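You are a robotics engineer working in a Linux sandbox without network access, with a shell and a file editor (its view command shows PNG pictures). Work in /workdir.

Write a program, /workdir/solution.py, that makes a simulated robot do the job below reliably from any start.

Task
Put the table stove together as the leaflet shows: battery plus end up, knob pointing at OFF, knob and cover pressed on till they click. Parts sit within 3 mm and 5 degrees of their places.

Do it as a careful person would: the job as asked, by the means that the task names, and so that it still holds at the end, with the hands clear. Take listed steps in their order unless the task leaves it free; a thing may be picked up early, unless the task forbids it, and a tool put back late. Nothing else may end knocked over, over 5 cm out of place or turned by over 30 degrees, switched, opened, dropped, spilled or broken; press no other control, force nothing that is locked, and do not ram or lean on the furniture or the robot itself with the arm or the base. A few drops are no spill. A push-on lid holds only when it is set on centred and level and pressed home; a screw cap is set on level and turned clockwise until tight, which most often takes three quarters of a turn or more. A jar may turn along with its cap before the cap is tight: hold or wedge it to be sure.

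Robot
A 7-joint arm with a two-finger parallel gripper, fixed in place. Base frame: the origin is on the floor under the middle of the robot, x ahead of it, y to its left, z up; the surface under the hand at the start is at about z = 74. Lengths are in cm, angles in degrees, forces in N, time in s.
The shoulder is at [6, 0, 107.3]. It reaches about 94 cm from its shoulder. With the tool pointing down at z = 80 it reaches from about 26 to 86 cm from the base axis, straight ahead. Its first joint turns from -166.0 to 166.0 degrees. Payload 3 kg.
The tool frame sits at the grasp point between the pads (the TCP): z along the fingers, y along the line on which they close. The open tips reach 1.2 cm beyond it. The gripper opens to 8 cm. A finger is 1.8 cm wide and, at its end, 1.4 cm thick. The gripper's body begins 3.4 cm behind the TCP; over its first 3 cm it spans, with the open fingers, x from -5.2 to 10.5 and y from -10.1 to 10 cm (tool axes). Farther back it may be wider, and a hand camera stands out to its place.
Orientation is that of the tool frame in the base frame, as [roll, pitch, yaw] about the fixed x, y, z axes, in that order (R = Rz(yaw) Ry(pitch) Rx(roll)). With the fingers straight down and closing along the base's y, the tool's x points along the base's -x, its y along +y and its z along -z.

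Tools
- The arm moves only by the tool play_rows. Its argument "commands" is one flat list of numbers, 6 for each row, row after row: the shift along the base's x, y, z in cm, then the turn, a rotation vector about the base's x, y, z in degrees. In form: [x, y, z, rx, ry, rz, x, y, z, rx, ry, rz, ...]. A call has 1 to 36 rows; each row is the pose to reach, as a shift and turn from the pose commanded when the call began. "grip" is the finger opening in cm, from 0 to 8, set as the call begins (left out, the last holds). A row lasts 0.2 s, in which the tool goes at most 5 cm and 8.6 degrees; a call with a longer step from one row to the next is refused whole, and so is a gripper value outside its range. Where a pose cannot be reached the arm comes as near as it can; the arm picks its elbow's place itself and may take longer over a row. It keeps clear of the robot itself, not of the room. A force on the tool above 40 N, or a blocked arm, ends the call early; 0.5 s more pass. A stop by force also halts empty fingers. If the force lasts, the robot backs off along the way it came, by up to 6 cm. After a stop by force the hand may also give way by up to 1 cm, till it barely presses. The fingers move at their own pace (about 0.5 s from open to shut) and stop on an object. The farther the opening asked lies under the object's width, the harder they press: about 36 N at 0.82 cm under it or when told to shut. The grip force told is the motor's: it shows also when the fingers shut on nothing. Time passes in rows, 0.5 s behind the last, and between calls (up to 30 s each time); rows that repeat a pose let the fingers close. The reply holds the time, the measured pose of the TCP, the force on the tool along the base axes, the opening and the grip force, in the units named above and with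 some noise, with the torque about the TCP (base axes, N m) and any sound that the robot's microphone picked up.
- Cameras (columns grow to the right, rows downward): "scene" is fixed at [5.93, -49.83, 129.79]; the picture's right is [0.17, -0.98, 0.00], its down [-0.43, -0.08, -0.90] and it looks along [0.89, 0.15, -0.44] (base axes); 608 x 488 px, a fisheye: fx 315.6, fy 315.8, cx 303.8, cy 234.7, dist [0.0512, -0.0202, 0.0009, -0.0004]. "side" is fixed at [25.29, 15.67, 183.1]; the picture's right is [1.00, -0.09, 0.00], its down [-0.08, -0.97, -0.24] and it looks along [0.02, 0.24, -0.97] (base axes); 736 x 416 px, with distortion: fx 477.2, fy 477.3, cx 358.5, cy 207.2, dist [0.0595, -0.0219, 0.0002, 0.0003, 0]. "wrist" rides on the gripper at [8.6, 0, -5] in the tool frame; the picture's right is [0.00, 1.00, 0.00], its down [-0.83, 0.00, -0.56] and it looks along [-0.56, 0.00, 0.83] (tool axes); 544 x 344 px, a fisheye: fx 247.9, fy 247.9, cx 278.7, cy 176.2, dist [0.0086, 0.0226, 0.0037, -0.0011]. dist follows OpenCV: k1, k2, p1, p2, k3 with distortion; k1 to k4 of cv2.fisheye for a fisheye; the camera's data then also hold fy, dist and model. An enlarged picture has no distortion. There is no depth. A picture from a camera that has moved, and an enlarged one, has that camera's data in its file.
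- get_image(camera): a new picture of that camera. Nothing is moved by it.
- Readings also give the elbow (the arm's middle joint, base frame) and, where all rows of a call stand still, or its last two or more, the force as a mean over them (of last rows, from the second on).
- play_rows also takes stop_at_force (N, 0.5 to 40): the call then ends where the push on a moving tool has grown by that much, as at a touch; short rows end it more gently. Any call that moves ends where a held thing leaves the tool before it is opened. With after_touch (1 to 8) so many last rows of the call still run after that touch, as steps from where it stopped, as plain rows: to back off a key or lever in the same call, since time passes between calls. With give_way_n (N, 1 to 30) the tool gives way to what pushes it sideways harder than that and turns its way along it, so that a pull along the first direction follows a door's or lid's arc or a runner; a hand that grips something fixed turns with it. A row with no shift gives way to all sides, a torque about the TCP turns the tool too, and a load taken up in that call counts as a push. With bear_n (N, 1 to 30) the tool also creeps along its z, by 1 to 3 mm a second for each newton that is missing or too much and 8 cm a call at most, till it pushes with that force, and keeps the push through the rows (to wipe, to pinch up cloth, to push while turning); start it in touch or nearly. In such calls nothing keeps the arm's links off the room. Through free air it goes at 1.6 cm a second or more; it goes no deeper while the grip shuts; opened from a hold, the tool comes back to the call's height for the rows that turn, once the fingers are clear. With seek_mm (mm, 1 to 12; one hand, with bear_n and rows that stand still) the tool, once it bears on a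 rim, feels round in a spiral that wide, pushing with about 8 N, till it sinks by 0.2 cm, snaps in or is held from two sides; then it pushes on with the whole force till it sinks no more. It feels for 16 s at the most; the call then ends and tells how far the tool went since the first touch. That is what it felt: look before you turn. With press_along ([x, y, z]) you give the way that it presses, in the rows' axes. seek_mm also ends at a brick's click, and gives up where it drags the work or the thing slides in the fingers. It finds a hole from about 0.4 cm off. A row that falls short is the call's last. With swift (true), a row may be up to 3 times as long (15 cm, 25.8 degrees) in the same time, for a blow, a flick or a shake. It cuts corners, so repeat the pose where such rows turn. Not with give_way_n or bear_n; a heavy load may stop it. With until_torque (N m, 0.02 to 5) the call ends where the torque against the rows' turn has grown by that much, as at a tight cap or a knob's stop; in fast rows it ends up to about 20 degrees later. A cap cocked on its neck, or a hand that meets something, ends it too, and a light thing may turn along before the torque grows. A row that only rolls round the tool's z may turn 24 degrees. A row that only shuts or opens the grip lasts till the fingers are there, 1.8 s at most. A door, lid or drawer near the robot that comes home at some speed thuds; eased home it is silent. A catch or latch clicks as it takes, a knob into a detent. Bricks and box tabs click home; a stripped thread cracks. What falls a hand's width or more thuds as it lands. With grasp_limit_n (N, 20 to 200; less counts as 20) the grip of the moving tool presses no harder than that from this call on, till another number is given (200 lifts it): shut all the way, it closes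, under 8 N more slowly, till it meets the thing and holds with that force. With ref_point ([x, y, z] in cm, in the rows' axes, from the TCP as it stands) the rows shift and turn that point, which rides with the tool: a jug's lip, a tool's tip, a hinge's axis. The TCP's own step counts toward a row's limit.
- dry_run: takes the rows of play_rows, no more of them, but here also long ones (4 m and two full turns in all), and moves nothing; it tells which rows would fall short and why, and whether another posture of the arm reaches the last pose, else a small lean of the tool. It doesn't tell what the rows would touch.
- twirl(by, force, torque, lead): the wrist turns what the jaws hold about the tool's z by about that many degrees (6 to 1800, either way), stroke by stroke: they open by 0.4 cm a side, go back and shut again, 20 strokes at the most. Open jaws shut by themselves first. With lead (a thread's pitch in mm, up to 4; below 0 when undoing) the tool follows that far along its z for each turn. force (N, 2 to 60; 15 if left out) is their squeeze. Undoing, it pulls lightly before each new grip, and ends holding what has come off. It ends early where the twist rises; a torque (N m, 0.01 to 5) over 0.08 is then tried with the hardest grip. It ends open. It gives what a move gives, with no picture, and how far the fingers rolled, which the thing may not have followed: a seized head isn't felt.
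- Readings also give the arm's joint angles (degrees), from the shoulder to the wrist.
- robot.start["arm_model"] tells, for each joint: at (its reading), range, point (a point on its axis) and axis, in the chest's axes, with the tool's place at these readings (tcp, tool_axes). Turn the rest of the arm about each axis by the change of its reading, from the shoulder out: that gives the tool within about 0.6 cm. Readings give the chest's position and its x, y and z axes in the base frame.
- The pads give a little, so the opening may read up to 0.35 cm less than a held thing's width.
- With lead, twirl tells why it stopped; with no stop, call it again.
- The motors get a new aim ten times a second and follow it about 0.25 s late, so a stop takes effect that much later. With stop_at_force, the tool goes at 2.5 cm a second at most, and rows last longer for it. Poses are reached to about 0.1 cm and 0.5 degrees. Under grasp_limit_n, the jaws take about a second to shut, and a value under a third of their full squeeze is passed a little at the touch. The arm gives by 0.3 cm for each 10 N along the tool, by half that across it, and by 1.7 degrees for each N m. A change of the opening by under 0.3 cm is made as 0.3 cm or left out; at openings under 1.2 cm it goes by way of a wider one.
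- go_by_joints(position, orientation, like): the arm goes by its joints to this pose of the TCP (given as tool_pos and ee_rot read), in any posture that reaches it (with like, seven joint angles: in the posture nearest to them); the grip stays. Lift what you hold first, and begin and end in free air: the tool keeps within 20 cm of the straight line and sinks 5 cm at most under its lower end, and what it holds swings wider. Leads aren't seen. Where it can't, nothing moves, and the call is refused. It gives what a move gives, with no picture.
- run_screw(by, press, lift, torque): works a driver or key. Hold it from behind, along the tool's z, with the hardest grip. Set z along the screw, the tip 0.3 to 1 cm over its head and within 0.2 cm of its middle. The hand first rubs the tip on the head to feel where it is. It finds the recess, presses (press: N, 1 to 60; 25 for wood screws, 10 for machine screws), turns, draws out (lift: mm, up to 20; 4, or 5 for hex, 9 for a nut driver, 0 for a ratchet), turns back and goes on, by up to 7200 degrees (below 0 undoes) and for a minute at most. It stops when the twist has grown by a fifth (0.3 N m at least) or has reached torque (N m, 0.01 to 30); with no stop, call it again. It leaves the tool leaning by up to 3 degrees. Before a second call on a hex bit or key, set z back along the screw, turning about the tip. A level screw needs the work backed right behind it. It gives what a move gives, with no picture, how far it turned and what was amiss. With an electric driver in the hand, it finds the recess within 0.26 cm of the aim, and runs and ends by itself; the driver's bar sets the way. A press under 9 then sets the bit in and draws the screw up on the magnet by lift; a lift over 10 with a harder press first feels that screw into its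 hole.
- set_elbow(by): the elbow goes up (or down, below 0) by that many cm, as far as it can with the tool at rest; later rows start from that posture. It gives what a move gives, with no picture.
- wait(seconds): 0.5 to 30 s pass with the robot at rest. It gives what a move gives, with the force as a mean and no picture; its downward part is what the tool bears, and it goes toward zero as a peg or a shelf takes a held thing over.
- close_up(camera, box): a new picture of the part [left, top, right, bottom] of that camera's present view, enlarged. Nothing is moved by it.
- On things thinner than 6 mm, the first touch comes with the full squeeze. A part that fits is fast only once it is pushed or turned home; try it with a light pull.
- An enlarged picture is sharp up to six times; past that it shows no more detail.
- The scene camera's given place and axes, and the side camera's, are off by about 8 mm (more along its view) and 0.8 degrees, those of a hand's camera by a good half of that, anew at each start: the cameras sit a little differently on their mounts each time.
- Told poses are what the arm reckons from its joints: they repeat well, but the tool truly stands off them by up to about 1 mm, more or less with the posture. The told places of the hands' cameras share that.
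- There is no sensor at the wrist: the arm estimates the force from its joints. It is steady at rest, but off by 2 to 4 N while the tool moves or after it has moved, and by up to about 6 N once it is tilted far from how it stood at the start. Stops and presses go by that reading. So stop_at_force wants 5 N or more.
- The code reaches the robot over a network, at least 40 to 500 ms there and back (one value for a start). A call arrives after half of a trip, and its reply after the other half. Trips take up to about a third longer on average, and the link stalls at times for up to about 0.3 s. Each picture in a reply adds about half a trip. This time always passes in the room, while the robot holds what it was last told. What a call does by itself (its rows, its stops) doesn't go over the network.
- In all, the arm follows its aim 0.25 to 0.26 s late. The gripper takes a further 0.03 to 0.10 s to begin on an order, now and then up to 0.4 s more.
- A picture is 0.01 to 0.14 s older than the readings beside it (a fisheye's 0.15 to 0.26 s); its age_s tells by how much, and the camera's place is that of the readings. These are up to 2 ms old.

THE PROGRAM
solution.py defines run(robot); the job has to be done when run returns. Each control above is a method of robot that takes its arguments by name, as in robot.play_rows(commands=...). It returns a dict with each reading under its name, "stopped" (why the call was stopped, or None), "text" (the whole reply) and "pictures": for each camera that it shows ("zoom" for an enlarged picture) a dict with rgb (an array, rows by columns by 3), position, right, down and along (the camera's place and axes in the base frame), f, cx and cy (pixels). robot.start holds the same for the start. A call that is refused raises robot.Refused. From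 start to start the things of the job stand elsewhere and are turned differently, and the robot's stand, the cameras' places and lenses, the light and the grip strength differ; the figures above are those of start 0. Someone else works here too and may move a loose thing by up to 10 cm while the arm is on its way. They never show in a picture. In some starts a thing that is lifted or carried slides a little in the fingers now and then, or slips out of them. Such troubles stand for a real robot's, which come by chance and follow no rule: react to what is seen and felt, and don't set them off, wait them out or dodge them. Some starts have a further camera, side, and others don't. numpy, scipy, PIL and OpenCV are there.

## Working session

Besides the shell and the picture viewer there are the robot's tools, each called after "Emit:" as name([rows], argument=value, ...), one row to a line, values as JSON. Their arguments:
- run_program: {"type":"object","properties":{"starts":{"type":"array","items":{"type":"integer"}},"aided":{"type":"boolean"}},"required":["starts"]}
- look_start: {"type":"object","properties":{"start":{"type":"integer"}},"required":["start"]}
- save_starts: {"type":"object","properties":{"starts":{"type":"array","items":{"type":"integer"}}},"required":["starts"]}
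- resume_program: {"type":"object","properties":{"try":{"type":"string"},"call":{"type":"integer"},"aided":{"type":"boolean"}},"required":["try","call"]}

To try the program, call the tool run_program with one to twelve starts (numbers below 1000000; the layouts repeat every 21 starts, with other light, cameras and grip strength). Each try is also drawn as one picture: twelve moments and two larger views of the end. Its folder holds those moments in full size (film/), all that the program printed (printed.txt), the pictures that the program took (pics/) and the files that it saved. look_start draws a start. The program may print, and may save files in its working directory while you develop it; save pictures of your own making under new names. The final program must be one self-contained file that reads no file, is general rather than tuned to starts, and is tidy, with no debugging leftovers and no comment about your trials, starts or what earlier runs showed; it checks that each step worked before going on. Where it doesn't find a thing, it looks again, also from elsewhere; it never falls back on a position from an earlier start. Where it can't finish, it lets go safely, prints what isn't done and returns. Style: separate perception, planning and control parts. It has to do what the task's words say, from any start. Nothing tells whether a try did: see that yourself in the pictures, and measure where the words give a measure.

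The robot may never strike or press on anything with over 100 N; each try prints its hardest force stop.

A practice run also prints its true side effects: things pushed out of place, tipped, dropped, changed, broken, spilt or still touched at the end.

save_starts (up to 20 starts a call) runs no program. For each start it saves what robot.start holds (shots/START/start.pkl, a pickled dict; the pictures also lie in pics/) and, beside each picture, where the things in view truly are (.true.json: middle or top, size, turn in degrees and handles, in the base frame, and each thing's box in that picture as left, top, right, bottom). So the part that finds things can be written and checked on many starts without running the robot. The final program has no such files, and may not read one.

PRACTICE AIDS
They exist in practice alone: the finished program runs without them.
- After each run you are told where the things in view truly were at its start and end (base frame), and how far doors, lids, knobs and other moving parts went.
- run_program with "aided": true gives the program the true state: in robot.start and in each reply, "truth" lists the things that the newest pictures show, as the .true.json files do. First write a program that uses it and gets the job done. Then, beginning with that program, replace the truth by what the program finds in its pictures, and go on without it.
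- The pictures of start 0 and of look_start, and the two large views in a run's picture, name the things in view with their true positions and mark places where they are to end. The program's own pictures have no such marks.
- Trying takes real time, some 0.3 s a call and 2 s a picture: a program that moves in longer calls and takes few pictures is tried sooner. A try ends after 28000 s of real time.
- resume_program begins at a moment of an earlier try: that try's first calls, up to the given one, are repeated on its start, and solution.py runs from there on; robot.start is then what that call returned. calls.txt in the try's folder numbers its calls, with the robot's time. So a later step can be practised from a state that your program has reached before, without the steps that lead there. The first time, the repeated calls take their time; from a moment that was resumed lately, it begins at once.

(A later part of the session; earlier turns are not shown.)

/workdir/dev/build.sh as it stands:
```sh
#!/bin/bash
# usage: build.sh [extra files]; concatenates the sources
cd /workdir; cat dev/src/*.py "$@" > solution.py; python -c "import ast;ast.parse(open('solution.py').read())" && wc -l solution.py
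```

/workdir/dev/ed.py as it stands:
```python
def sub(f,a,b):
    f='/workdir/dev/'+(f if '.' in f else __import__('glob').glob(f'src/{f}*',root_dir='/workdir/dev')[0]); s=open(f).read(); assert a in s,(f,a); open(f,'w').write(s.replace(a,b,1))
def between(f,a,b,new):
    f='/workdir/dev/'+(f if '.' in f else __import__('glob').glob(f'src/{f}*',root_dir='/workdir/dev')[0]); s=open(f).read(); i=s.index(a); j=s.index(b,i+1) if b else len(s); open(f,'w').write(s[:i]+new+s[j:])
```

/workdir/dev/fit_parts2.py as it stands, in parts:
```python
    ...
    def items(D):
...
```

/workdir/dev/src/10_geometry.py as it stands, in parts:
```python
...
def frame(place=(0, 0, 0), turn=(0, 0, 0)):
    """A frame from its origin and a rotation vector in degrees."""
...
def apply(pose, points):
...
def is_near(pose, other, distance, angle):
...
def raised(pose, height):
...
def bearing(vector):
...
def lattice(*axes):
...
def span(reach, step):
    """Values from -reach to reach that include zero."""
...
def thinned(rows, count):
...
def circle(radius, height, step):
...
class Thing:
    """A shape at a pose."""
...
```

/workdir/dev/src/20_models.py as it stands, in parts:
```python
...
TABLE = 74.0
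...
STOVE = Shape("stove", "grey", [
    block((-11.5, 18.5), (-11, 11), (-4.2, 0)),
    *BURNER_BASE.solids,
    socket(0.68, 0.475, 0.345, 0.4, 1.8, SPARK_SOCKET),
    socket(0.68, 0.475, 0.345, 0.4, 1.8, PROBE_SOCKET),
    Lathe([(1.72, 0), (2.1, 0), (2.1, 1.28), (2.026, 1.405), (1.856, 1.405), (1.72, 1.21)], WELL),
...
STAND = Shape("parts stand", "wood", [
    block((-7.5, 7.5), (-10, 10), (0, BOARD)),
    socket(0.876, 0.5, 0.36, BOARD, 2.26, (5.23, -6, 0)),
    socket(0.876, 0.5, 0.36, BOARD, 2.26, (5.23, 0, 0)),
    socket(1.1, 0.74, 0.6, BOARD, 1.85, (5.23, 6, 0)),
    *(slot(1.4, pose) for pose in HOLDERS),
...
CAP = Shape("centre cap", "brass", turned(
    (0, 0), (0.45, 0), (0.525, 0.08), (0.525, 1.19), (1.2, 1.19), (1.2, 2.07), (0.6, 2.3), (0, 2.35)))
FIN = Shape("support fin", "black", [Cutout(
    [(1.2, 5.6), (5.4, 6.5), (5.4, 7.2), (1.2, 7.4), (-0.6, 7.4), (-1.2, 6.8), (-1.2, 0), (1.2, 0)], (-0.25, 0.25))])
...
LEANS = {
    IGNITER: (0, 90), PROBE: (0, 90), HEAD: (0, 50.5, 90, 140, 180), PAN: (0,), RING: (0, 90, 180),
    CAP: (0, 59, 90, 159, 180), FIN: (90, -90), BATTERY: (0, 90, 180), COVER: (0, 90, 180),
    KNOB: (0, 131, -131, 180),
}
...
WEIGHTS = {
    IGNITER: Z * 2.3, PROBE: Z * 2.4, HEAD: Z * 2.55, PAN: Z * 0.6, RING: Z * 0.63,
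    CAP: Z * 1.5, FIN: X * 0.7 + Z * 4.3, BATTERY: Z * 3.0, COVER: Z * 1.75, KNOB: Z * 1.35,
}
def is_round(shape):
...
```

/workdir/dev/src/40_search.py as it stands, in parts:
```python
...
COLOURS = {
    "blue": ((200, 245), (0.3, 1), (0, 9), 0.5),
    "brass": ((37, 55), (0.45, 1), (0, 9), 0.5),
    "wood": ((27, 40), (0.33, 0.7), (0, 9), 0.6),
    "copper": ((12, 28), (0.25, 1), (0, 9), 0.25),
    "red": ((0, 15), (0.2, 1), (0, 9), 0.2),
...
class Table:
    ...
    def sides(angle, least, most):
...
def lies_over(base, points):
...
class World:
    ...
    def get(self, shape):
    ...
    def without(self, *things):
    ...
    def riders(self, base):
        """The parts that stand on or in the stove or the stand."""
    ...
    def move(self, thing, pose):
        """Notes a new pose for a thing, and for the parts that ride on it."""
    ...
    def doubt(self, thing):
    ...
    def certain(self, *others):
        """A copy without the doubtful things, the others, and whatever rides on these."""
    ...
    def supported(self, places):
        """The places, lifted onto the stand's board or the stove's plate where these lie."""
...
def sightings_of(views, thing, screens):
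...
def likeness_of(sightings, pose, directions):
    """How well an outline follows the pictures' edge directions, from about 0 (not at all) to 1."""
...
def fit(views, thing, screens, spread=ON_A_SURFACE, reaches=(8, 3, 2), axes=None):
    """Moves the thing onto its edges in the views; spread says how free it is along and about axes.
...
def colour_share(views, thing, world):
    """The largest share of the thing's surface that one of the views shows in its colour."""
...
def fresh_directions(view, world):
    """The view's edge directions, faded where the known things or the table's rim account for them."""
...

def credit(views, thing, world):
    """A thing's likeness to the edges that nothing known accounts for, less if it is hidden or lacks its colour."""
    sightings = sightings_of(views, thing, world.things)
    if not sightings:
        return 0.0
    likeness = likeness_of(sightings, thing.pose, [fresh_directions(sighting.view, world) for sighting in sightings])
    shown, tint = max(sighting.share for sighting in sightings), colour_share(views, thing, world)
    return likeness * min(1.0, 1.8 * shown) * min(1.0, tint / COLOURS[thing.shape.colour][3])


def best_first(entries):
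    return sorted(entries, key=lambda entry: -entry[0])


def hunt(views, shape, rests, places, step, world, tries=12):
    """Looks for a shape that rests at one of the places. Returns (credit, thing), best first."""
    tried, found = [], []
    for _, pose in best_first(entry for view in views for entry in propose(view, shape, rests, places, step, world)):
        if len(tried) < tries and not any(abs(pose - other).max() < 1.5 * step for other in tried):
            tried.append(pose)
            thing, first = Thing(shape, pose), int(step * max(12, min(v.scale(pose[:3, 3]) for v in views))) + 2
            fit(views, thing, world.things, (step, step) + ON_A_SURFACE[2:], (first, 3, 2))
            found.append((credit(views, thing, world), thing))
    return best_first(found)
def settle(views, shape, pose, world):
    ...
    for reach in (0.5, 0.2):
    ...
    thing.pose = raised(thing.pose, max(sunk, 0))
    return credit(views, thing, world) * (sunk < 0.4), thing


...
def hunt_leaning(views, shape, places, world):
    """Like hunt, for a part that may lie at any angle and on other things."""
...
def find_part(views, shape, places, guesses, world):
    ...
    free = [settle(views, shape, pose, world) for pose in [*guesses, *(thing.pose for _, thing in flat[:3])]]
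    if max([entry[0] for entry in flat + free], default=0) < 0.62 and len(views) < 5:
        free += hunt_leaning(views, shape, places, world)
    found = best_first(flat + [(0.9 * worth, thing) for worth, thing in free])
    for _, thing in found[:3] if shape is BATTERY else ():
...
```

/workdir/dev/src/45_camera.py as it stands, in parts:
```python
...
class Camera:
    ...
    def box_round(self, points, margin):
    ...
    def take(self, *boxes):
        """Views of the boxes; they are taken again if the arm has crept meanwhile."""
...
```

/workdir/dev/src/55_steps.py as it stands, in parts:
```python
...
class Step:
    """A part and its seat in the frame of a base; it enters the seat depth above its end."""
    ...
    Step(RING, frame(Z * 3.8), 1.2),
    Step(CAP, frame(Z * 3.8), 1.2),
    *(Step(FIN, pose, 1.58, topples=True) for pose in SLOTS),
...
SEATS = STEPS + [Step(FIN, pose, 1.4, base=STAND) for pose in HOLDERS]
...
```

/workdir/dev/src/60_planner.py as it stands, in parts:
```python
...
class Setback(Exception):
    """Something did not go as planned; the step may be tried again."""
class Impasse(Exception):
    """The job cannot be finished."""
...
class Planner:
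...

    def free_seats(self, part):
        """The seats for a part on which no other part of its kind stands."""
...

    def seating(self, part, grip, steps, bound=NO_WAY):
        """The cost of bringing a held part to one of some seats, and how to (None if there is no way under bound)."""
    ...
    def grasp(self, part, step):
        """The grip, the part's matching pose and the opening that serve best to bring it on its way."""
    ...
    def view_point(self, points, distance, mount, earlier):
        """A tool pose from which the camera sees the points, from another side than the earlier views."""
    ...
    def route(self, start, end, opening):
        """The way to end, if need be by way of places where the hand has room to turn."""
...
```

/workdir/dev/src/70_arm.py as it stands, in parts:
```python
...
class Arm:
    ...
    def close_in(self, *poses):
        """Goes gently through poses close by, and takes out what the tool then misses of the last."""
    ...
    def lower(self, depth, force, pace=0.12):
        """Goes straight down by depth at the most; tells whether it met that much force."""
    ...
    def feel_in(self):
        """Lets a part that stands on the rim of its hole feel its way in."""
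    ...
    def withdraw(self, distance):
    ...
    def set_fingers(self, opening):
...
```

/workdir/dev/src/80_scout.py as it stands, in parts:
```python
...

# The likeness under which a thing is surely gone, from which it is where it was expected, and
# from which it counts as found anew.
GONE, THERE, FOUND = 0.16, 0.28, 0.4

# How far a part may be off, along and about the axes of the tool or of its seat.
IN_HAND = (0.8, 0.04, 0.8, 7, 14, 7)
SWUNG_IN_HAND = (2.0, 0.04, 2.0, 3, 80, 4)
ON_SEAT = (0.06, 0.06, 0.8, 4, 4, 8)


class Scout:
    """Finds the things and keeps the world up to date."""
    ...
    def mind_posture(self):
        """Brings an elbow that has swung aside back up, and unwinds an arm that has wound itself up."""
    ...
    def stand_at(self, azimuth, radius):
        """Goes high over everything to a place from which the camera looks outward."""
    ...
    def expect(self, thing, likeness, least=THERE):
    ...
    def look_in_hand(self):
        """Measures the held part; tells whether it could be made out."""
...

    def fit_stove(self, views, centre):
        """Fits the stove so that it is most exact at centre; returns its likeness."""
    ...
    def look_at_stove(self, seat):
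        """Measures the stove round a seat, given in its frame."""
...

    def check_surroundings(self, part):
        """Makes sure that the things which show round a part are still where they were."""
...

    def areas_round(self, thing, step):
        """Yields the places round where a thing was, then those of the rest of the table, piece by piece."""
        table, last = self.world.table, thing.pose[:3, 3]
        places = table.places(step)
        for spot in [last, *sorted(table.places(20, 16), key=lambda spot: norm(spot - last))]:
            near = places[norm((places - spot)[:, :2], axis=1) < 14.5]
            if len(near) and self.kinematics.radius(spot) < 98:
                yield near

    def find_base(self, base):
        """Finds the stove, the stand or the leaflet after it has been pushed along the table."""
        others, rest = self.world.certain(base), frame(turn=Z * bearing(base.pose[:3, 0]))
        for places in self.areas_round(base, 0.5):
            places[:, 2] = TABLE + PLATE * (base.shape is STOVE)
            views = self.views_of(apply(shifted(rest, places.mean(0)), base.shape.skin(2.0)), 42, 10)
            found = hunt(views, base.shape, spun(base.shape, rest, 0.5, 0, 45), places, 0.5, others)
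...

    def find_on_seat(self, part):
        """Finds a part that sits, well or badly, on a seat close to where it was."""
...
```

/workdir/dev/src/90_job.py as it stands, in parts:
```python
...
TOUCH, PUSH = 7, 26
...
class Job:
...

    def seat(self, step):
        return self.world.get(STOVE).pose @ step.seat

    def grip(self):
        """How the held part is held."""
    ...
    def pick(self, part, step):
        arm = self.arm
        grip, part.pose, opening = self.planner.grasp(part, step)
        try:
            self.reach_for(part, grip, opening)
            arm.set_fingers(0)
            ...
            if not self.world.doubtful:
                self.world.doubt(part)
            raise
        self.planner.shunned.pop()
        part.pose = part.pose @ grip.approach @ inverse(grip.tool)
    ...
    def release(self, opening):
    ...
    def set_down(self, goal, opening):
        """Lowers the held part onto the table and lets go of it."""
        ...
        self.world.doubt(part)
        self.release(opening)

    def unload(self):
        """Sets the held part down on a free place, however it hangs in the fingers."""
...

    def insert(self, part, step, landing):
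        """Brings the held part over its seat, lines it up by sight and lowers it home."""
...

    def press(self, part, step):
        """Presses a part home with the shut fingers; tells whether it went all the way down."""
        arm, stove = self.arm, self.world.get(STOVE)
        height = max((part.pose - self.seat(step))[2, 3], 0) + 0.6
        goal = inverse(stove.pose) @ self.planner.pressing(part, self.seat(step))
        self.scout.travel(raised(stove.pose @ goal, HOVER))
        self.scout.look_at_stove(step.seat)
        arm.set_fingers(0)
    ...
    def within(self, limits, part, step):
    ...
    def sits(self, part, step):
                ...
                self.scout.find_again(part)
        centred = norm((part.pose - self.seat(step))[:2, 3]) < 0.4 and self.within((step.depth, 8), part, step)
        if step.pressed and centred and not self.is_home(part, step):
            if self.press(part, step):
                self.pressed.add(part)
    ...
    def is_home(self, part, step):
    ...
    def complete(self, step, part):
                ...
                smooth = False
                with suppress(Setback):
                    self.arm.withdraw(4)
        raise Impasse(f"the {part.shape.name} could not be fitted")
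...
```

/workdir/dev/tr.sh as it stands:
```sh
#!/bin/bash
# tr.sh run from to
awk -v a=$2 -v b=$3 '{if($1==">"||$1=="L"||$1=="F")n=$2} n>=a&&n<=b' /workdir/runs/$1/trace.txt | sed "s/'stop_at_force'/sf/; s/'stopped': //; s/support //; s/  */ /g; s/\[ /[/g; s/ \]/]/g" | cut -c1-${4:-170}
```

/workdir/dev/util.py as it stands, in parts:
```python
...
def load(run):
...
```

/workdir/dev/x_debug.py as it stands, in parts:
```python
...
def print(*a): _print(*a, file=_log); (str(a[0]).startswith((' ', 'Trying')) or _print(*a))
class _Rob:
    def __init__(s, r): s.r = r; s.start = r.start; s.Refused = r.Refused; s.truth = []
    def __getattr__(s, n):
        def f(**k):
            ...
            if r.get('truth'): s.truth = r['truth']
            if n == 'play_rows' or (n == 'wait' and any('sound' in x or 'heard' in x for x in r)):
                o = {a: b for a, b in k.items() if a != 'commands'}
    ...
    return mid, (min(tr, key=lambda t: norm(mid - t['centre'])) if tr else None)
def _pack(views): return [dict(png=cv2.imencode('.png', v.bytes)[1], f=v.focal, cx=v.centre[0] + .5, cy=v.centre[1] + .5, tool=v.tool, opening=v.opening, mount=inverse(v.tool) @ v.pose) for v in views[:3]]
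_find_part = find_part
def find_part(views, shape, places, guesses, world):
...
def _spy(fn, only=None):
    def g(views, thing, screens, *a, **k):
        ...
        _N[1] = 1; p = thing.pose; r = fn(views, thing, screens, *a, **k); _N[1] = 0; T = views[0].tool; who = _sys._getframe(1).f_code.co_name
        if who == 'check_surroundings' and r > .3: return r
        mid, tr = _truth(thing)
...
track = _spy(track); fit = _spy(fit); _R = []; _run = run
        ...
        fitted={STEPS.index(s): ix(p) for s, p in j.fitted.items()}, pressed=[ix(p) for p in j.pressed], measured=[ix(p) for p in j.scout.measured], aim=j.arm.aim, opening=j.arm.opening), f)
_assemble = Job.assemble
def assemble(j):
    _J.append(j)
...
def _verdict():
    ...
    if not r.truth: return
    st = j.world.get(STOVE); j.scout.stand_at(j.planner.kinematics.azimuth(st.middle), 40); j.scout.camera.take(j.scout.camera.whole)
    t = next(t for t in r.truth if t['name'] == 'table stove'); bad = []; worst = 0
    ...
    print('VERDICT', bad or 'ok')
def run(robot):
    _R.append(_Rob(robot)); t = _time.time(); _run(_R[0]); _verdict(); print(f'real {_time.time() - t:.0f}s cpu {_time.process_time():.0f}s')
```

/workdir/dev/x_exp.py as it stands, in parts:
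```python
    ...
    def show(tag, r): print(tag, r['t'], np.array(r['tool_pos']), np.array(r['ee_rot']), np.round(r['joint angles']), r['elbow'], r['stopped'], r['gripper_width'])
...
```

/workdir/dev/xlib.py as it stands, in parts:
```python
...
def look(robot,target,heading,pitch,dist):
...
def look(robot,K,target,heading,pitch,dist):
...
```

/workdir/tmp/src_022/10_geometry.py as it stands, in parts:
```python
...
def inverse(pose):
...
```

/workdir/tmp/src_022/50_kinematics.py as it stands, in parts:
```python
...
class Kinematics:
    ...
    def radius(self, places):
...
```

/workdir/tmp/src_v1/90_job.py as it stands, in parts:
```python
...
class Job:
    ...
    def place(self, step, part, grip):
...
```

```bash
cd /workdir/dev && cat > t.py <<'E'
from ed import *
between('80','    def fit_stove(','    def check_surroundings(','''    def fit_base(self, base, views, centre):
        """Fits the stove or the stand so that it is most exact at centre; returns its likeness."""
        trial = replace(base)
        likeness = track(views, trial, self.world.certain().without(base), NUDGED, frame(centre))
        if likeness >= THERE:
            self.world.move(base, trial.pose)
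        return likeness

    def look_at_seat(self, step):
        base, camera = self.world.get(step.base), self.camera
        centre = apply(base.pose, (*step.seat[:2, 3], 1))
        self.expect(base, self.fit_base(base, camera.take(camera.whole, camera.box_round(centre, 5.5)), centre))

    def look_on_seat(self, part):
        """Measures a part that was just put on the stove; tells whether it shows there."""
        stove, camera = self.world.get(STOVE), self.camera
        views = camera.take(camera.box_round(part.skin(1.0), 2.0), camera.whole)
        self.expect(stove, self.fit_base(stove, views, part.pose[:3, 3]))
        return track(views[:1], part, self.world.certain(part).things, ON_SEAT) > THERE

''')
between('80','    def check_surroundings(','    def areas_round(','''    def neighbours(self, views, part):
        """Yields the things round a part that should show well in the views."""
        for thing in self.world.certain(part).things:
            if norm((thing.middle - part.middle)[:2]) < thing.shape.reach + 14:
                shares = [sighting.share for sighting in sightings_of(views, thing, self.world.without(thing))]
                if max(shares, default=0) > (0.7 if thing.shape in LEANS else 0.25):
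                    yield thing

    def check_surroundings(self, part):
        """Makes sure that the things which show round a part are still where they were."""
        views, world = self.camera.take(self.camera.whole), self.world
        for thing in self.neighbours(views, part):
            if thing not in [*self.measured, *world.riders(world.get(STOVE))]:
                self.expect(thing, fit(views, replace(thing), world.without(thing)), GONE)

    def check_knocks(self, views, part):
        """Measures anew what a falling part may have shifted or tipped."""
        for thing in self.neighbours(views, part):
            if thing.shape in (STOVE, STAND):
                likeness = self.fit_base(thing, views, thing.middle)
            elif thing.shape is FIN:
                trial = replace(thing)
                likeness = track(views, trial, self.world.certain(part, thing).things, ASKEW_ON_SEAT)
                thing.pose = trial.pose if likeness > FOUND else thing.pose
            else:
                continue
            if thing not in self.measured:
                self.expect(thing, likeness, GONE)

    def views_of(self, points, distance, margin, earlier=()):
        """Views of some points from two sides, other than those of the earlier views."""
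        views = []
        if not self.world.held and self.arm.opening < 7.5:
            self.travel(self.arm.aim)
            self.arm.set_fingers(8)
        for _ in range(2):
            self.travel(self.planner.view_point(thinned(points, 60), distance, self.camera.mount, [*earlier, *views]))
            views += self.camera.take(self.camera.box_round(points, margin))
        return views

    def close_views(self, part, earlier=()):
        """Views of a part from two sides, to which the base that carries it is fitted too."""
        views = self.views_of(part.skin(1.0), 14 + 1.5 * part.shape.reach, 2.0, earlier)
        for base in self.world.certain().things:
            if base.shape in (STOVE, STAND) and lies_over(base, part.middle):
                self.fit_base(base, views, part.middle)
        return views

    def look_over(self, parts):
        """Measures several parts on the stove in the same views; returns those that show."""
        skin = np.vstack([part.skin(1.0) for part in parts])
        try:
            views = self.views_of(skin, 26, 1.0)
        except Setback:
            return []
        self.fit_base(self.world.get(STOVE), views, skin.mean(0))
        return [part for part in parts if track(views, part, self.world.without(part), ON_SEAT) > FOUND]

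''')
between('80','    def areas_round(','    def find_base(','''    def areas_round(self, thing, step):
        """Yields twice the places round where a thing was, then those of the whole table, piece by piece."""
        table, last = self.world.table, thing.pose[:3, 3]
        places = table.places(step)
        for spot in [last, last, *sorted(table.places(20, 16), key=lambda spot: norm(spot - last))]:
            near = places[norm((places - spot)[:, :2], axis=1) < 14.5]
            if len(near) and self.kinematics.radius(spot) < 98:
                yield near

''')
sub('80','''        others, rest = self.world.certain(base), frame(turn=Z * bearing(base.pose[:3, 0]))
''','''        others, rest, views = self.world.certain(base), frame(turn=Z * bearing(base.pose[:3, 0])), []
''')
sub('80','base.shape.skin(2.0)), 42, 10)','base.shape.skin(2.0)), 42, 10, views)')
between('80','    def find_on_seat(',None,'''    def on_seats(self, views, part, reach):
        """Yields (likeness, thing) for a part that sits, well or badly, on each free seat within reach of it."""
        others = self.world.certain(part).things
        for step in self.planner.free_seats(part, reach):
            thing = Thing(step.shape, self.planner.seat(step))
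            track(views, thing, others, np.multiply(ASKEW_ON_SEAT, (1, 1, 1, 1, 1, 0.05 if is_round(part.shape) else 1)))
            yield fit(views, thing, others, (0.15, 0.15, 0.2, 3, 3, 3), (4, 2)), thing

    def find_on_seat(self, part):
        """Finds a part that sits on a seat close to where it was."""
        for step in self.planner.free_seats(part, 2.5)[:1]:
            views = self.close_views(Thing(step.shape, self.planner.seat(step)))
            for likeness, thing in best_first(self.on_seats(views, part, 2.5)):
                if likeness > FOUND:
                    return thing.pose
        return None

    def examine(self, part, thing, guesses):
        """Looks closely at what may be the part, if need be from four sides. Returns (credit, thing)."""
        views, worth = [], FOUND
        while len(views) < 4 and GONE < worth < SURE:
            views += self.close_views(thing, views)
            near = thing.middle + lattice(*[span(2, 0.25)] * 2, [0])
            worth, thing = find_part(views, part.shape, near, [thing.pose, *guesses], self.world.certain(part))[0]
        return worth, thing

    def find_loose(self, part):
        """Finds a part wherever and however it lies."""
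        views, best = [], (THERE, None)
        for places in self.areas_round(part, 0.25):
            views = self.views_of(self.world.certain().supported(places), 30, part.shape.reach / 2, views)
            self.check_knocks(views, part)
            guesses = [thing.pose for _, thing in self.on_seats(views, part, 10)]
            found, examined = find_part(views, part.shape, places, guesses, self.world.certain(part)), []
            for promise, thing in found[:6]:
                if promise > 0.7 * best[0] and all(norm(thing.middle - spot) > 2 for spot in examined):
                    examined.append(thing.middle)
                    guesses = [other.pose for _, other in found if norm(other.middle - thing.middle) < 2][1:4]
                    worth, thing = self.examine(part, thing, guesses)
                    best = (worth, thing.pose) if worth > best[0] else best
                if best[0] >= SURE:
                    break
            if best[0] > FOUND:
                break
        return best[1]

    def find_again(self, thing):
        self.world.doubt(thing)
        pose = self.find_on_seat(thing) if thing.shape in LEANS else self.find_base(thing)
        if pose is None and thing.shape in LEANS:
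            pose = self.find_loose(thing)
        if pose is None:
            raise Impasse(f"the {thing.shape.name} is nowhere to be seen")
        self.world.move(thing, pose)
        self.world.doubtful.remove(thing)
        self.measured.add(thing)

    def clear_doubts(self):
        """Finds the doubtful things: the large ones first, and of equal ones the last that was missed."""
        while self.world.doubtful:
            self.find_again(max(reversed(self.world.doubtful), key=lambda thing: thing.shape.reach))


''')
sub('80','''# The likeness under which a thing is surely gone, from which it is where it was expected, and
# from which it counts as found anew.
GONE, THERE, FOUND = 0.16, 0.28, 0.4

# How far a part may be off, along and about the axes of the tool or of its seat.''','''# The likeness under which a thing is surely gone, from which it is where it was expected, from
# which it counts as found anew, and from which it needs no second look.
GONE, THERE, FOUND, SURE = 0.16, 0.28, 0.4, 0.56

# How far a thing may be off, along and about the axes of the tool or of its place.''')
sub('80','''ON_SEAT = (0.06, 0.06, 0.8, 4, 4, 8)
''','''ON_SEAT = (0.06, 0.06, 0.8, 4, 4, 8)
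ASKEW_ON_SEAT = (0.06, 0.06, 1.8, 15, 15, 20)
NUDGED = (1.5, 1.5, 0.15, 0.15, 0.15, 4)
''')
between('60','    def free_seats(','    def seating(','''    def free_seats(self, part, reach=np.inf):
        """The seats within reach of a part on which no other part of its kind stands."""
        twins = [other.pose for other in self.world.certain(part).things if other.shape is part.shape]
        poses = {step: self.seat(step) for step in SEATS if step.shape is part.shape}
        return [step for step, pose in poses.items() if not any(is_near(twin, pose, 1, 181) for twin in twins)
                and norm((apply(pose, part.shape.middle) - part.middle)[:2]) < reach]

''')
between('40','def credit(','def best_first(','''def credit(views, thing, world):
    """A thing's likeness to the edges that nothing known accounts for.

    It is less if one view speaks against the thing, if it is hidden, or if it lacks its colour.
    """
    sightings = sightings_of(views, thing, world.things)
    if not sightings:
        return 0.0
    likenesses = np.array([likeness_of([s], thing.pose, [fresh_directions(s.view, world)]) for s in sightings])
    shares, tint = np.array([sighting.share for sighting in sightings]), colour_share(views, thing, world)
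    likeness = 0.6 * np.average(likenesses, weights=shares) + 0.4 * likenesses[shares > 0.45 * shares.max()].min()
    return likeness * min(1.0, 1.8 * shares.max()) * min(1.0, tint / COLOURS[thing.shape.colour][3])


def is_borne(part, world):
    """Whether a part's weight acts between the points at which it touches other things."""
    skin = part.skin(0.3)
    gaps = KDTree(np.vstack([thing.skin(0.6) for thing in world.things])).query(skin, distance_upper_bound=1)[0]
    touches = skin[(gaps < 0.55) | (skin[:, 2] < TABLE + 0.35)] - apply(part.pose, WEIGHTS[part.shape])
    return len(touches) > 0 and (touches @ circle(1, 0, 0.4)[1].T).max(0).min() > -0.4


''')
sub('40','''    return credit(views, thing, world) * (sunk < 0.4), thing''','''    return credit(views, thing, world) * (sunk < 0.4) * (0.93 if is_borne(thing, world) else 0.75), thing''')
sub('40','''    if max([entry[0] for entry in flat + free], default=0) < 0.62 and len(views) < 5:
        free += hunt_leaning(views, shape, places, world)
    found = best_first(flat + [(0.9 * worth, thing) for worth, thing in free])''','''    if max([entry[0] for entry in flat + free], default=0) < 0.58:
        free += hunt_leaning(views, shape, places, world)
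    found = best_first(flat + free)''')
between('90','    def seat(self, step):','    def grip(self):','')
s=open('src/90_job.py').read().replace('self.seat(','self.planner.seat('); open('src/90_job.py','w').write(s)
sub('90','''        grip, part.pose, opening = self.planner.grasp(part, step)
        try:
''','''        try:
            grip, part.pose, opening = self.planner.grasp(part, step)
''')
between('90','    def insert(','    def press(','''    def sink(self, gap, landing):
        """Lowers the held part into its seat, which gap() tells the way to; tells whether it got well in."""
        arm, step = self.arm, landing.step
        end, enough = landing.short or -0.7, landing.short + (0.45 if step.clicks else 0.22)
        touched = arm.lower(gap() - end, TOUCH, max(0.13, step.depth / 20))
        for force, feeling in ((TOUCH + 3, False), (TOUCH + 6, True), (TOUCH + 9, False)):
            if touched and feeling and gap() > max(step.depth - 0.25, enough):
                arm.feel_in()
            if touched and gap() > enough:
                touched = arm.lower(gap() - end, force)
        return gap() < max(step.depth - 0.4, 0.25) and (touched or landing.short > 0)

    def insert(self, part, landing):
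        """Brings the held part over a seat, lines it up by sight and lowers it home."""
        arm, scout, step = self.arm, self.scout, landing.step
        base = self.world.get(step.base)
        seat = inverse(base.pose) @ landing.pose

        def goal(height):
            return raised(base.pose @ seat @ self.grip().tool, height)

        def gap():
            return (part.pose - base.pose @ seat)[2, 3]

        scout.travel(goal(step.depth + 1.8))
        for _ in range(2):
            scout.look_at_seat(step)
            if not scout.look_in_hand() or not is_near(arm.tool, goal(gap()), 1.5, 8):
                raise Setback(f"the {part.shape.name} has shifted in the fingers")
            arm.close_in(goal(gap()), goal(step.depth + 0.45))
        arm.sounds = ""
        if not self.sink(gap, landing):
            self.planner.shunned.append(goal(landing.short))
            raise Setback(f"the {part.shape.name} did not find its seat")
        if step.clicks:
            arm.lower(1.3, PUSH, 0.06)
            if "snap" in arm.sounds or "click" in arm.sounds:
                self.pressed.add(part)
        self.release(landing.opening)
        part.pose = base.pose @ seat

    def put(self, part, step):
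        """Takes the held part to its seat, or elsewhere if it has to be gripped anew."""
        landing = self.scout.look_in_hand() and self.planner.landing(part, self.grip(), step)
        if not landing:
            self.unload()
        elif landing.step:
            self.insert(part, landing)
        else:
            self.set_down(landing.pose @ self.grip().tool, landing.opening)
        if not landing or landing.step is not step:
            self.world.doubt(part)

''')
sub('90','''        self.world.doubt(part)
        self.release(opening)
''','''        self.release(opening)
''')
sub('90','self.scout.look_at_stove(step.seat)','self.scout.look_at_seat(step)')
sub('90','''                with suppress(Setback):
                    self.arm.withdraw(4)''','''                with suppress(Setback):
                    self.arm.withdraw(np.clip(TABLE + 20 - self.arm.aim[2, 3], 0, 4))''')
sub('x_debug.py','views[:3]]','views[:4]]')
sub('x_debug.py','''_assemble = Job.assemble
''','''_travel = Scout.travel; _dropped = set(); _rng = []
def travel(s, goal):
    part, arm = s.world.held, s.arm
    if part and part.shape in _DROPS and part not in _dropped:
        _dropped.add(part); _rng or _rng.append(np.random.default_rng(int(abs(s.camera.mount[0, 3]) * 1e6))); rng = _rng[0]
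        if rng.random() < _DROPS[part.shape]:
            way = s.planner.route(arm.aim, goal, arm.opening); at = way[rng.integers(len(way))]
            at = raised(at @ frame(turn=(rng.uniform(-15, 15), rng.uniform(-25, 45), 0)), rng.uniform(0, 3)); s.planner.wary = False
            with suppress(Setback): _travel(s, at)
            print('  DROP', part.shape.name); s.world.held = None; arm.set_fingers(8); s.world.held = part; arm.set_fingers(0)
    _travel(s, goal)
Scout.travel = travel
_assemble = Job.assemble
''')
sub('x_debug.py',"if who == 'check_surroundings' and r > .3: return r","if who == 'check_surroundings' and r > .3 or who == 'on_seats' and fn.__name__ == 'track': return r")
sub('x_debug.py',"st = j.world.get(STOVE); j.scout.stand_at(","st = j.world.get(STOVE); j.scout.mind_posture(); j.scout.stand_at(")
sub('x_debug.py',"if n == 'play_rows' or","if n in ('play_rows', 'set_elbow', 'go_by_joints') or")
E
python t.py && grep -n "fit_stove\|look_at_stove\|\.slant" src/*; echo "_RESUME = ('024_start15', 308, 1)" > x_opt.py; ./build.sh dev/x_debug.py dev/x_opt.py; ./tr.sh 024_start15 305 310
```

```text
2414 solution.py
 L 306 look_at fin 0.85 [-0.09 -0.01 0.01] [-0. 0. 0.9] err [0. -0.09 -0.02] yaw 40.0 tilt 0 0.0
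 > 307 t=594 n=4 {'grip': 0} [62.46 25.64 81.76] F [1.4 -1.3 -0.1] w 6.56 30.1 
 > 308 t=597 n=7 [62.62 25.81 83.94] F [1.9 0.1 1.3] w 0.0 16.0 {'row 7: the held thing left the tool; the commanded pose is now the measured one'}
Trying again: the fin slipped out of the fingers.
 > 309 t=600 n=7 [62.59 25.78 87.84] F [1.4 -0.9 -0.4] w 0.0 16.0 
 > 310 t=602 n=5 [62.59 25.78 87.83] F [1.4 -1. -0.4] w 0.0 15.9 
```

Emit:
resume_program(try="024_start15", call=308, aided=true)

```text
start 15: the program crashed; ended at 597 s after 0 calls; force stops 0; side effects: pan fin is still touched; picture: runs/028_start15/film.png
truly, at the start (base frame, cm): table stove middle [38.3, 38.3, 77.5], turned -45.0 degrees; igniter middle [57.1, 3.9, 76.2], turned -34.0 degrees; flame probe middle [58.4, 8.4, 76.4], turned 32.0 degrees; burner head middle [16.3, 74.3, 76.3], turned 164.0 degrees; flame ring middle [4.0, 59.9, 74.7], turned -106.0 degrees; centre cap middle [71.0, 9.0, 75.2], turned 55.0 degrees; drip pan middle [23.8, 59.4, 75.0], turned -51.0 degrees; support fin middle [59.3, 29.6, 78.7], turned 40.0 degrees; support fin middle [62.5, 25.7, 78.7], turned 40.0 degrees; support fin middle [65.7, 21.9, 78.7], turned 40.0 degrees; support fin middle [68.9, 18.0, 78.7], turned 40.0 degrees; battery middle [13.1, 42.8, 77.1], turned 149.0 degrees; battery cover middle [49.6, 12.0, 75.4], turned -132.0 degrees; stove knob middle [42.2, 14.7, 75.4], turned -14.0 degrees; parts stand middle [62.0, 22.1, 75.2], turned -50.0 degrees
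truly, at the end (base frame, cm): table stove middle [38.3, 38.3, 77.5], turned -45.0 degrees; igniter middle [36.0, 43.4, 81.6], turned 10.0 degrees; flame probe middle [38.5, 41.0, 81.8], turned 2.0 degrees; burner head middle [34.9, 39.9, 81.7], turned 104.0 degrees; flame ring middle [34.8, 39.9, 83.4], turned -136.0 degrees; centre cap middle [34.9, 39.9, 84.2], turned 57.0 degrees; drip pan middle [34.9, 39.9, 80.0], turned -109.0 degrees; support fin middle [42.4, 39.8, 82.7], turned 0.0 degrees; support fin middle [61.5, 25.0, 78.4], turned 41.0 degrees; support fin middle [65.0, 21.4, 78.6], turned 41.0 degrees; support fin middle [68.2, 17.5, 78.5], turned 41.0 degrees; battery middle [13.1, 42.8, 77.1], turned 149.0 degrees; battery cover middle [49.6, 12.0, 75.4], turned -132.0 degrees; stove knob middle [42.2, 14.7, 75.4], turned -14.0 degrees; parts stand middle [61.6, 21.7, 75.2], turned -49.0 degrees; leaflet middle [67.4, 51.0, 87.3], turned -55.0 degrees
Traceback (most recent call last):
  File "solution.py", line 2413, in run
    _R.append(_Rob(robot)); t = _time.time(); _run(_R[0]); _verdict(); print(f'real {_time.time() - t:.0f}s cpu {_time.process_time():.0f}s')
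                                              ~~~~^^^^^^^
  File "solution.py", line 2297, in run
    job = Job(robot)
  File "solution.py", line 2094, in __init__
    self.scout = Scout(self.arm, Camera(robot, self.arm), self.planner, self.world)
                                 ~~~~~~^^^^^^^^^^^^^^^^^
  File "solution.py", line 1101, in __init__
    picture = robot.start["pictures"]["wrist"]
              ~~~~~~~~~~~~~~~~~~~~~~~^^^^^^^^^
KeyError: 'wrist'
```

```bash
cd /workdir/dev && python - <<'E'
from ed import *
sub('x_debug.py',"s.r = r; s.start = r.start;","s.r = r; s.start = dict(r.start, pictures=r.get_image(camera='wrist')['pictures']) if _RESUME else r.start;")
sub('x_debug.py',"def run(robot):\n    _R.append(_Rob(robot));","def run(robot):\n    _R.append(_Rob(robot))\n    if _RESUME: _R[0].start = {**_pickle.load(open('/workdir/runs/010_start0/start.pkl', 'rb')), **_R[0].start}\n   ")
E
echo "_RESUME = ('024_start15', 309, 1)" > x_opt.py; ./build.sh dev/x_debug.py dev/x_opt.py; tail -6 ../solution.py
```

```text
2416 solution.py
    print('VERDICT', bad or 'ok')
def run(robot):
    _R.append(_Rob(robot))
    if _RESUME: _R[0].start = {**_pickle.load(open('/workdir/runs/010_start0/start.pkl', 'rb')), **_R[0].start}
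    t = _time.time(); _run(_R[0]); _verdict(); print(f'real {_time.time() - t:.0f}s cpu {_time.process_time():.0f}s')
_RESUME = ('024_start15', 309, 1)
```

Emit:
resume_program(try="024_start15", call=309, aided=true)

```text
start 15: the program ran to its end; ended at 732 s after 52 calls; force stops 0; side effects: none; picture: runs/029_start15/film.png
truly, at the start (base frame, cm): table stove middle [38.3, 38.3, 77.5], turned -45.0 degrees; igniter middle [57.1, 3.9, 76.2], turned -34.0 degrees; flame probe middle [58.4, 8.4, 76.4], turned 32.0 degrees; burner head middle [16.3, 74.3, 76.3], turned 164.0 degrees; flame ring middle [4.0, 59.9, 74.7], turned -106.0 degrees; centre cap middle [71.0, 9.0, 75.2], turned 55.0 degrees; drip pan middle [23.8, 59.4, 75.0], turned -51.0 degrees; support fin middle [59.3, 29.6, 78.7], turned 40.0 degrees; support fin middle [62.5, 25.7, 78.7], turned 40.0 degrees; support fin middle [65.7, 21.9, 78.7], turned 40.0 degrees; support fin middle [68.9, 18.0, 78.7], turned 40.0 degrees; battery middle [13.1, 42.8, 77.1], turned 149.0 degrees; battery cover middle [49.6, 12.0, 75.4], turned -132.0 degrees; stove knob middle [42.2, 14.7, 75.4], turned -14.0 degrees; parts stand middle [62.0, 22.1, 75.2], turned -50.0 degrees
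truly, at the end (base frame, cm): table stove middle [38.3, 38.3, 77.5], turned -45.0 degrees; igniter middle [36.0, 43.4, 81.6], turned 10.0 degrees; flame probe middle [38.5, 41.0, 81.8], turned 2.0 degrees; burner head middle [34.9, 39.9, 81.7], turned 104.0 degrees; flame ring middle [34.8, 39.9, 83.4], turned -136.0 degrees; centre cap middle [34.9, 39.9, 84.2], turned 57.0 degrees; drip pan middle [34.9, 39.9, 80.0], turned -109.0 degrees; support fin middle [42.4, 39.8, 82.7], turned 0.0 degrees; support fin middle [34.9, 47.4, 82.7], turned 90.0 degrees; support fin middle [65.0, 21.3, 78.5], turned 41.0 degrees; support fin middle [68.2, 17.5, 78.5], turned 41.0 degrees; battery middle [13.1, 42.8, 77.1], turned 149.0 degrees; battery cover middle [49.6, 12.0, 75.4], turned -132.0 degrees; stove knob middle [42.2, 14.7, 75.4], turned -14.0 degrees
The stove is put together.
VERDICT ['centre cap 0.25 1', 'support fin 10.60 0', 'support fin 10.59 0', 'battery 37.49 0', 'battery cover 22.07 0', 'knob 11.88 31']
real 143s cpu 42s
```

```bash
cd /workdir/dev && ./tr.sh 029_start15 305 345 | grep -v '^ >'; grep -n "cap" ../runs/024_start15/trace.txt | tail -4 | cut -c1-150; ./tr.sh 024_start15 240 256 | grep '^ >'
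```

```text
 L 317 fit_base parts stand 0.66 [0.53 -0.32 0.13] [0.2 0. -0.8] err [-0.03 -0.04 -0.03] yaw -49.0 tilt 0 0.0
 L 317 on_seats fin 0.88 [-0.05 0.11 -0.03] [-0.9 -0.6 -0.3] err [0.01 -0.05 -0.04] yaw 41.0 tilt 13 12.4
 G fin cost 0.0 w 6.6 open 8.0 roll 73 pitch -0 (33.9s)
 L 324 look_at fin 0.84 [-0.02 0.02 0.01] [-0. -0. 0.2] err [0.03 -0.05 -0.05] yaw 41.0 tilt 13 12.4
 L 328 look_at fin 0.90 [-0.15 0.07 0.01] [-0. -0.1 0.4] err [0.16 -0.11 -0.04] yaw 41.0 tilt 13 12.4
 L 332 look_in_hand fin 0.77 [0.03 0.13 -0.02] [-1.1 0.1 -1.3] err [0.14 -0.14 -0.02] yaw 41.0 tilt 13 13.5
 L 337 fit_base stove 0.84 [-0.03 -0.02 -0.01] [0. -0.1 -0.1] err [-0.02 -0.07 0.03] yaw -45.0 tilt 0 0.1
 L 339 look_in_hand fin 0.85 [0.03 -0.03 -0.01] [0.3 0.1 0.4] err [0.1 -0.07 -0.08] yaw 89.0 tilt 0 0.2
 L 343 fit_base stove 0.83 [0.03 -0.02 0.02] [0. -0. -0.1] err [-0.04 -0.08 0.01] yaw -45.0 tilt 0 0.1
 L 345 look_in_hand fin 0.77 [-0.05 0. -0.02] [0. -0.7 0.] err [0.1 -0.02 -0.05] yaw 89.0 tilt 0 0.6
140:  L 240 look_in_hand centre cap 0.65 [-0.01 -0.    0.  ] [ 0. -0.  0.] err [-0.   -0.12  0.08] yaw 55.0 tilt 0 0.3
150:  L 251 look_on_seat centre cap 0.83 [ 0.01 -0.03 -0.31] [-0.5  0.8 -0. ] err [-0.02 -0.1   0.07] yaw 57.0 tilt 1 0.8
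156:  L 261 find_on_seat centre cap 0.84 [ 0.03  0.   -0.26] [0.1 1.1 0. ] err [-0.   -0.08  0.03] yaw 57.0 tilt 1 1.0
157:  L 261 find_on_seat centre cap 0.85 [-0.03 -0.   -0.  ] [ 0.1 -0.8 -0.1] err [ 0.01 -0.07  0.03] yaw 57.0 tilt 1 0.2
 > 241 t=462 n=5 {sf: 8} [34.9 39.81 86.95] F [0.9 -1.5 -0.3] w 2.27 30.4 J [25 12 28 139 -12 31 -12]
 > 242 t=465 n=18 {sf: 7} [34.87 39.85 86.15] F [1.4 -0.4 0.6] w 2.27 30.3 {'row 11: FORCE; LINE'} J [26 14 27 139 -13 30 -11]
 > 243 t=467 n=13 {sf: 10} [34.92 39.86 85.97] F [1.1 0.1 1.] w 2.27 29.7 {'row 7: FORCE; LINE'} J [26 14 27 139 -14 29 -11]
 > 244 t=470 n=12 {sf: 13} [34.91 39.87 85.63] F [1.1 -0.6 0.9] w 2.27 30.3 {'row 10: FORCE; LINE'} J [26 14 27 139 -14 29 -10]
 > 245 t=473 n=9 {sf: 16} [34.93 39.88 85.39] F [1.3 -0.9 1.8] w 2.27 30.1 {'row 9: FORCE; LINE'} J [26 15 26 139 -14 29 -10]
 > 246 t=474 n=2 [34.87 39.82 85.4] F [2.2 -0.3 0.2] w 2.27 29.9 J [26 15 26 139 -14 29 -10]
 > 247 t=476 n=4 {'grip': 3.27} [34.88 39.8 85.32] F [1.5 -0.6 0.3] w 3.26 0.0 J [26 15 26 139 -14 29 -10]
 > 248 t=479 n=11 [34.82 39.79 93.33] F [1.9 -1. -0.5] w 3.26 0.1 J [24 3 31 138 -3 39 -18]
 > 252 t=483 n=5 [34.82 39.79 93.32] F [1.9 -1. -0.4] w 3.26 0.2 J [24 3 31 138 -3 39 -18]
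 > 253 t=485 n=4 {'grip': 8} [34.82 39.79 93.32] F [1.9 -1.1 -0.4] w 8.0 0.1 J [24 3 31 138 -3 39 -18]
 > 254 t=489 n=11 [35.69 40.39 91.95] F [1.3 -0.4 -0.8] w 8.0 0.1 J [26 11 27 129 -2 51 20]
```

```bash
cd /workdir/dev && python - <<'E'
from ed import *
sub('55','Step(CAP, frame(Z * 3.8), 1.2),','Step(CAP, frame(Z * 3.8), 1.2, pressed=True),')
between('90','        centred = norm((part.pose','            if self.press(','''        miss = (part.pose - self.planner.seat(step))[:3, 3]
        centred = norm(miss[:2]) < 0.4 and self.within((step.depth, 8), part, step)
        proud = miss[2] > 0.14 and part not in self.pressed
        if step.pressed and centred and (proud or not self.is_home(part, step)):
''')
E
echo "_RESUME = ('024_start15', 254, 1)" > x_opt.py; ./build.sh dev/x_debug.py dev/x_opt.py
```

```text
2418 solution.py
```

Emit:
resume_program(try="024_start15", call=254, aided=true)

```text
start 15: the program ran to its end; ended at 547 s after 29 calls; force stops 0; side effects: none; picture: runs/030_start15/film.png
truly, at the start (base frame, cm): table stove middle [38.3, 38.3, 77.5], turned -45.0 degrees; igniter middle [57.1, 3.9, 76.2], turned -34.0 degrees; flame probe middle [58.4, 8.4, 76.4], turned 32.0 degrees; burner head middle [16.3, 74.3, 76.3], turned 164.0 degrees; flame ring middle [4.0, 59.9, 74.7], turned -106.0 degrees; centre cap middle [71.0, 9.0, 75.2], turned 55.0 degrees; drip pan middle [23.8, 59.4, 75.0], turned -51.0 degrees; support fin middle [59.3, 29.6, 78.7], turned 40.0 degrees; support fin middle [62.5, 25.7, 78.7], turned 40.0 degrees; support fin middle [65.7, 21.9, 78.7], turned 40.0 degrees; support fin middle [68.9, 18.0, 78.7], turned 40.0 degrees; battery middle [13.1, 42.8, 77.1], turned 149.0 degrees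; battery cover middle [49.6, 12.0, 75.4], turned -132.0 degrees; stove knob middle [42.2, 14.7, 75.4], turned -14.0 degrees; parts stand middle [62.0, 22.1, 75.2], turned -50.0 degrees
truly, at the end (base frame, cm): table stove middle [38.3, 38.3, 77.5], turned -45.0 degrees; igniter middle [36.0, 43.4, 81.6], turned 10.0 degrees; flame probe middle [38.5, 41.0, 81.8], turned 2.0 degrees; burner head middle [34.9, 39.9, 81.7], turned 104.0 degrees; flame ring middle [34.9, 39.9, 83.4], turned -136.0 degrees; centre cap middle [35.0, 39.9, 84.0], turned 57.0 degrees; drip pan middle [34.9, 39.9, 80.0], turned -109.0 degrees; support fin middle [59.3, 29.6, 78.7], turned 40.0 degrees; support fin middle [62.5, 25.7, 78.7], turned 40.0 degrees; support fin middle [65.7, 21.9, 78.7], turned 40.0 degrees; support fin middle [68.9, 18.0, 78.7], turned 40.0 degrees; battery middle [13.1, 42.8, 77.1], turned 149.0 degrees; battery cover middle [49.6, 12.0, 75.4], turned -132.0 degrees; stove knob middle [42.2, 14.7, 75.4], turned -14.0 degrees
The stove is put together.
VERDICT ['support fin 20.12 41', 'support fin 30.40 41', 'support fin 33.77 41', 'support fin 24.93 41', 'battery 37.48 0', 'battery cover 22.04 0', 'knob 11.87 32']
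real 54s cpu 7s
```

```bash
cd /workdir/dev && ./tr.sh 030_start15 250 345 | cut -c1-130;  echo "_DROPS = {s: .5 for s in LEANS}" > x_opt.py; ./build.sh dev/x_debug.py dev/x_opt.py
```

```text
 > 255 t=491 n=5 [35.71 40.38 91.93] F [1.3 -0.5 -0.8] w 8.0 0.0 J [26 11 27 129 -2 51 20]
 > 258 t=498 n=21 [34.18 40.58 91.95] F [1.5 -1.2 0.1] w 8.0 0.1 J [23 7 35 136 -20 43 -62]
 L 260 fit_base stove 0.79 [-0.03 -0.02 -0.] [0. 0. -0.] err [-0.03 -0.06 0.] yaw -45.0 tilt 0 0.1
 L 260 on_seats centre cap 0.83 [-0.01 -0.03 -0.] [1.2 0. 0.] err [0.03 -0.07 -0.] yaw 57.0 tilt 1 1.7
 > 261 t=505 n=14 [34.86 39.83 94.23] F [1.5 -0.7 -0.7] w 8.0 0.1 J [22 2 32 138 -2 41 -19]
 L 264 fit_base stove 0.88 [0.03 0.02 -0.] [0. 0. -0.] err [-0.05 -0.08 0.01] yaw -45.0 tilt 0 0.1
 > 265 t=509 n=4 {'grip': 0} [34.86 39.83 94.23] F [1.5 -0.8 -0.7] w 0.0 23.4 J [22 2 32 138 -2 41 -19]
 > 266 t=513 n=19 {sf: 8} [34.86 39.77 87.06] F [1.4 -1.3 0.2] w 0.0 23.8 J [24 12 29 139 -12 31 -12]
 > 267 t=516 n=12 {sf: 7} [34.93 39.81 86.64] F [2.2 -1.4 -0.8] w 0.0 23.2 {'row 8: FORCE; LINE'} J [24 13 29 139 -12 30 -12]
 > 268 t=521 n=22 {sf: 26} [34.99 39.85 86.36] F [-2.6 -5.6 23.2] w 0.0 23.5 J [24 14 28 139 -13 30 -11]
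 > 269 t=522 n=4 {sf: 26} [34.99 39.86 86.36] F [-2.1 -5.1 27.6] w 0.0 23.3 J [24 14 28 139 -13 30 -11]
 > 270 t=525 n=11 [34.85 39.78 93.04] F [1.6 -0.7 0.1] w 0.0 23.3 J [22 3 32 138 -3 39 -18]
 > 271 t=527 n=4 {'grip': 8} [34.85 39.78 93.03] F [1.6 -0.6 0.1] w 8.0 0.1 J [22 3 32 138 -3 39 -18]
 > 272 t=530 n=11 [35.76 40.35 92.05] F [1.1 -2.6 -0.1] w 8.0 0.0 J [25 10 28 129 -2 51 21]
 > 275 t=537 n=18 [34.48 40.7 92.07] F [1.9 -0.8 0.4] w 8.0 0.0 J [23 9 34 133 -18 47 -44]
 L 277 fit_base stove 0.75 [-0. 0.01 -0.03] [-0. -0. 0.1] err [-0.05 -0.08 0.04] yaw -45.0 tilt 0 0.1
 L 277 on_seats centre cap 0.79 [-0.11 0.02 -0.07] [-0.8 -3.3 -0.4] err [-0.02 -0.02 0.03] yaw 57.0 tilt 0 0.7
The stove is put together.
 > 278 t=541 n=5 [34.5 40.72 98.05] F [1.5 -1.2 -0.8] w 8.0 0.0 J [22 1 36 131 -11 54 -50]
 > 279 t=542 n=0 {'by': 30} [34.5 40.72 98.04] F [1.5 -1.2 -0.8] w 8.0 0.0 {'out of reach, approached as far as the arm can': 'row
 > 280 t=546 n=15 [31.82 30.55 112.04] F [1.4 0. 0.1] w 8.0 0.0 J [16 -32 29 139 16 71 -14]
VERDICT ['fin 20.12 41', 'support fin 30.40 41', 'support fin 33.77 41', 'support fin 24.93 41', 'battery 37.48 0', 'battery cover
real 54s cpu 7s
2418 solution.py
```

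```bash
cd /workdir/dev && python - <<'E'
from ed import *
between('90','        for force, feeling in ((TOUCH','        return gap() <','''        if touched and gap() > enough:
            touched = arm.lower(gap() - end, TOUCH + 3)
        if touched and gap() > max(step.depth - 0.25, enough):
            arm.feel_in()
        for force, entered in ((13, -1), (16, -1), (21, 0.4), (PUSH, 0.4)):
            if touched and enough < gap() < step.depth - entered:
                touched = arm.lower(gap() - end, force)
''')
sub('sm.sh','/^Trying/{','/^  DROP/{print "\\n  DROP", $NF} /^Trying/{')
E
cat > sm.sh <<'E'
#!/usr/bin/env python
import sys,glob,re,ast
for d in sorted(glob.glob(f'/workdir/runs/{sys.argv[1]}*/trace.txt')):
    o='== '+d.split('/')[-2]+':'; n=0; last=None; hot=False
    for l in open(d):
        s=None
        if l.startswith(' >'): n=l.split()[1]; s=f'{n} JOINTS' if "'like'" in l else None
        elif l.startswith('  DROP'): s='\n DROP'; hot=True
        elif l.startswith('Trying'):
            t=l[14:76].strip('.\n'); hot=True
            for a,b in (('the |support |centre |burner |flame ',''),('did not get through','stuck'),('is not where it was','gone'),('slipped out of fingers','SLIP'),('did not find its seat','no seat'),('there is ',''),('has shifted in fingers','shifted'),(r'stopped in row \d+: ','')): t=re.sub(a,b,t)
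            s='*' if t==last else f'{n} {t}'; last=t
        elif l.startswith('  F'):
            m=re.search(r'F (\d+) .*?\d+s ([-\d.]+) \[([^\]]*)\] (\d+);',l); last=None
            if m:
                s=f'F{m[1]} {m[2]} {m[4]}°'
                if '{' in l:
                    t=ast.literal_eval(l[l.index('{'):]); e=sum((a-float(b))**2 for a,b in zip(t['centre'],m[3].split()))**.5
                    if e>.4 or abs(t['tilt']-int(m[4]))>7: s+=f' !({e:.1f},{t["tilt"]}°)'
            else: s='F-'
        elif l.startswith('  G'):
            m=re.search(r'(\w+) cost ([\d.]+) w ([\d.]+).*pitch (-?\d+)',l)
            if hot: s=f'G{n} {m[1]} w{m[3]} p{m[4]}'
        elif 'look_on_seat' in l: hot=False
        elif l.startswith(('VERD','Not fin')): s='\n '+l.strip()[:150]
        if s: o+=' '+s+';'
    print(o)
E
./build.sh dev/x_debug.py dev/x_opt.py
```

```text
2420 solution.py
```

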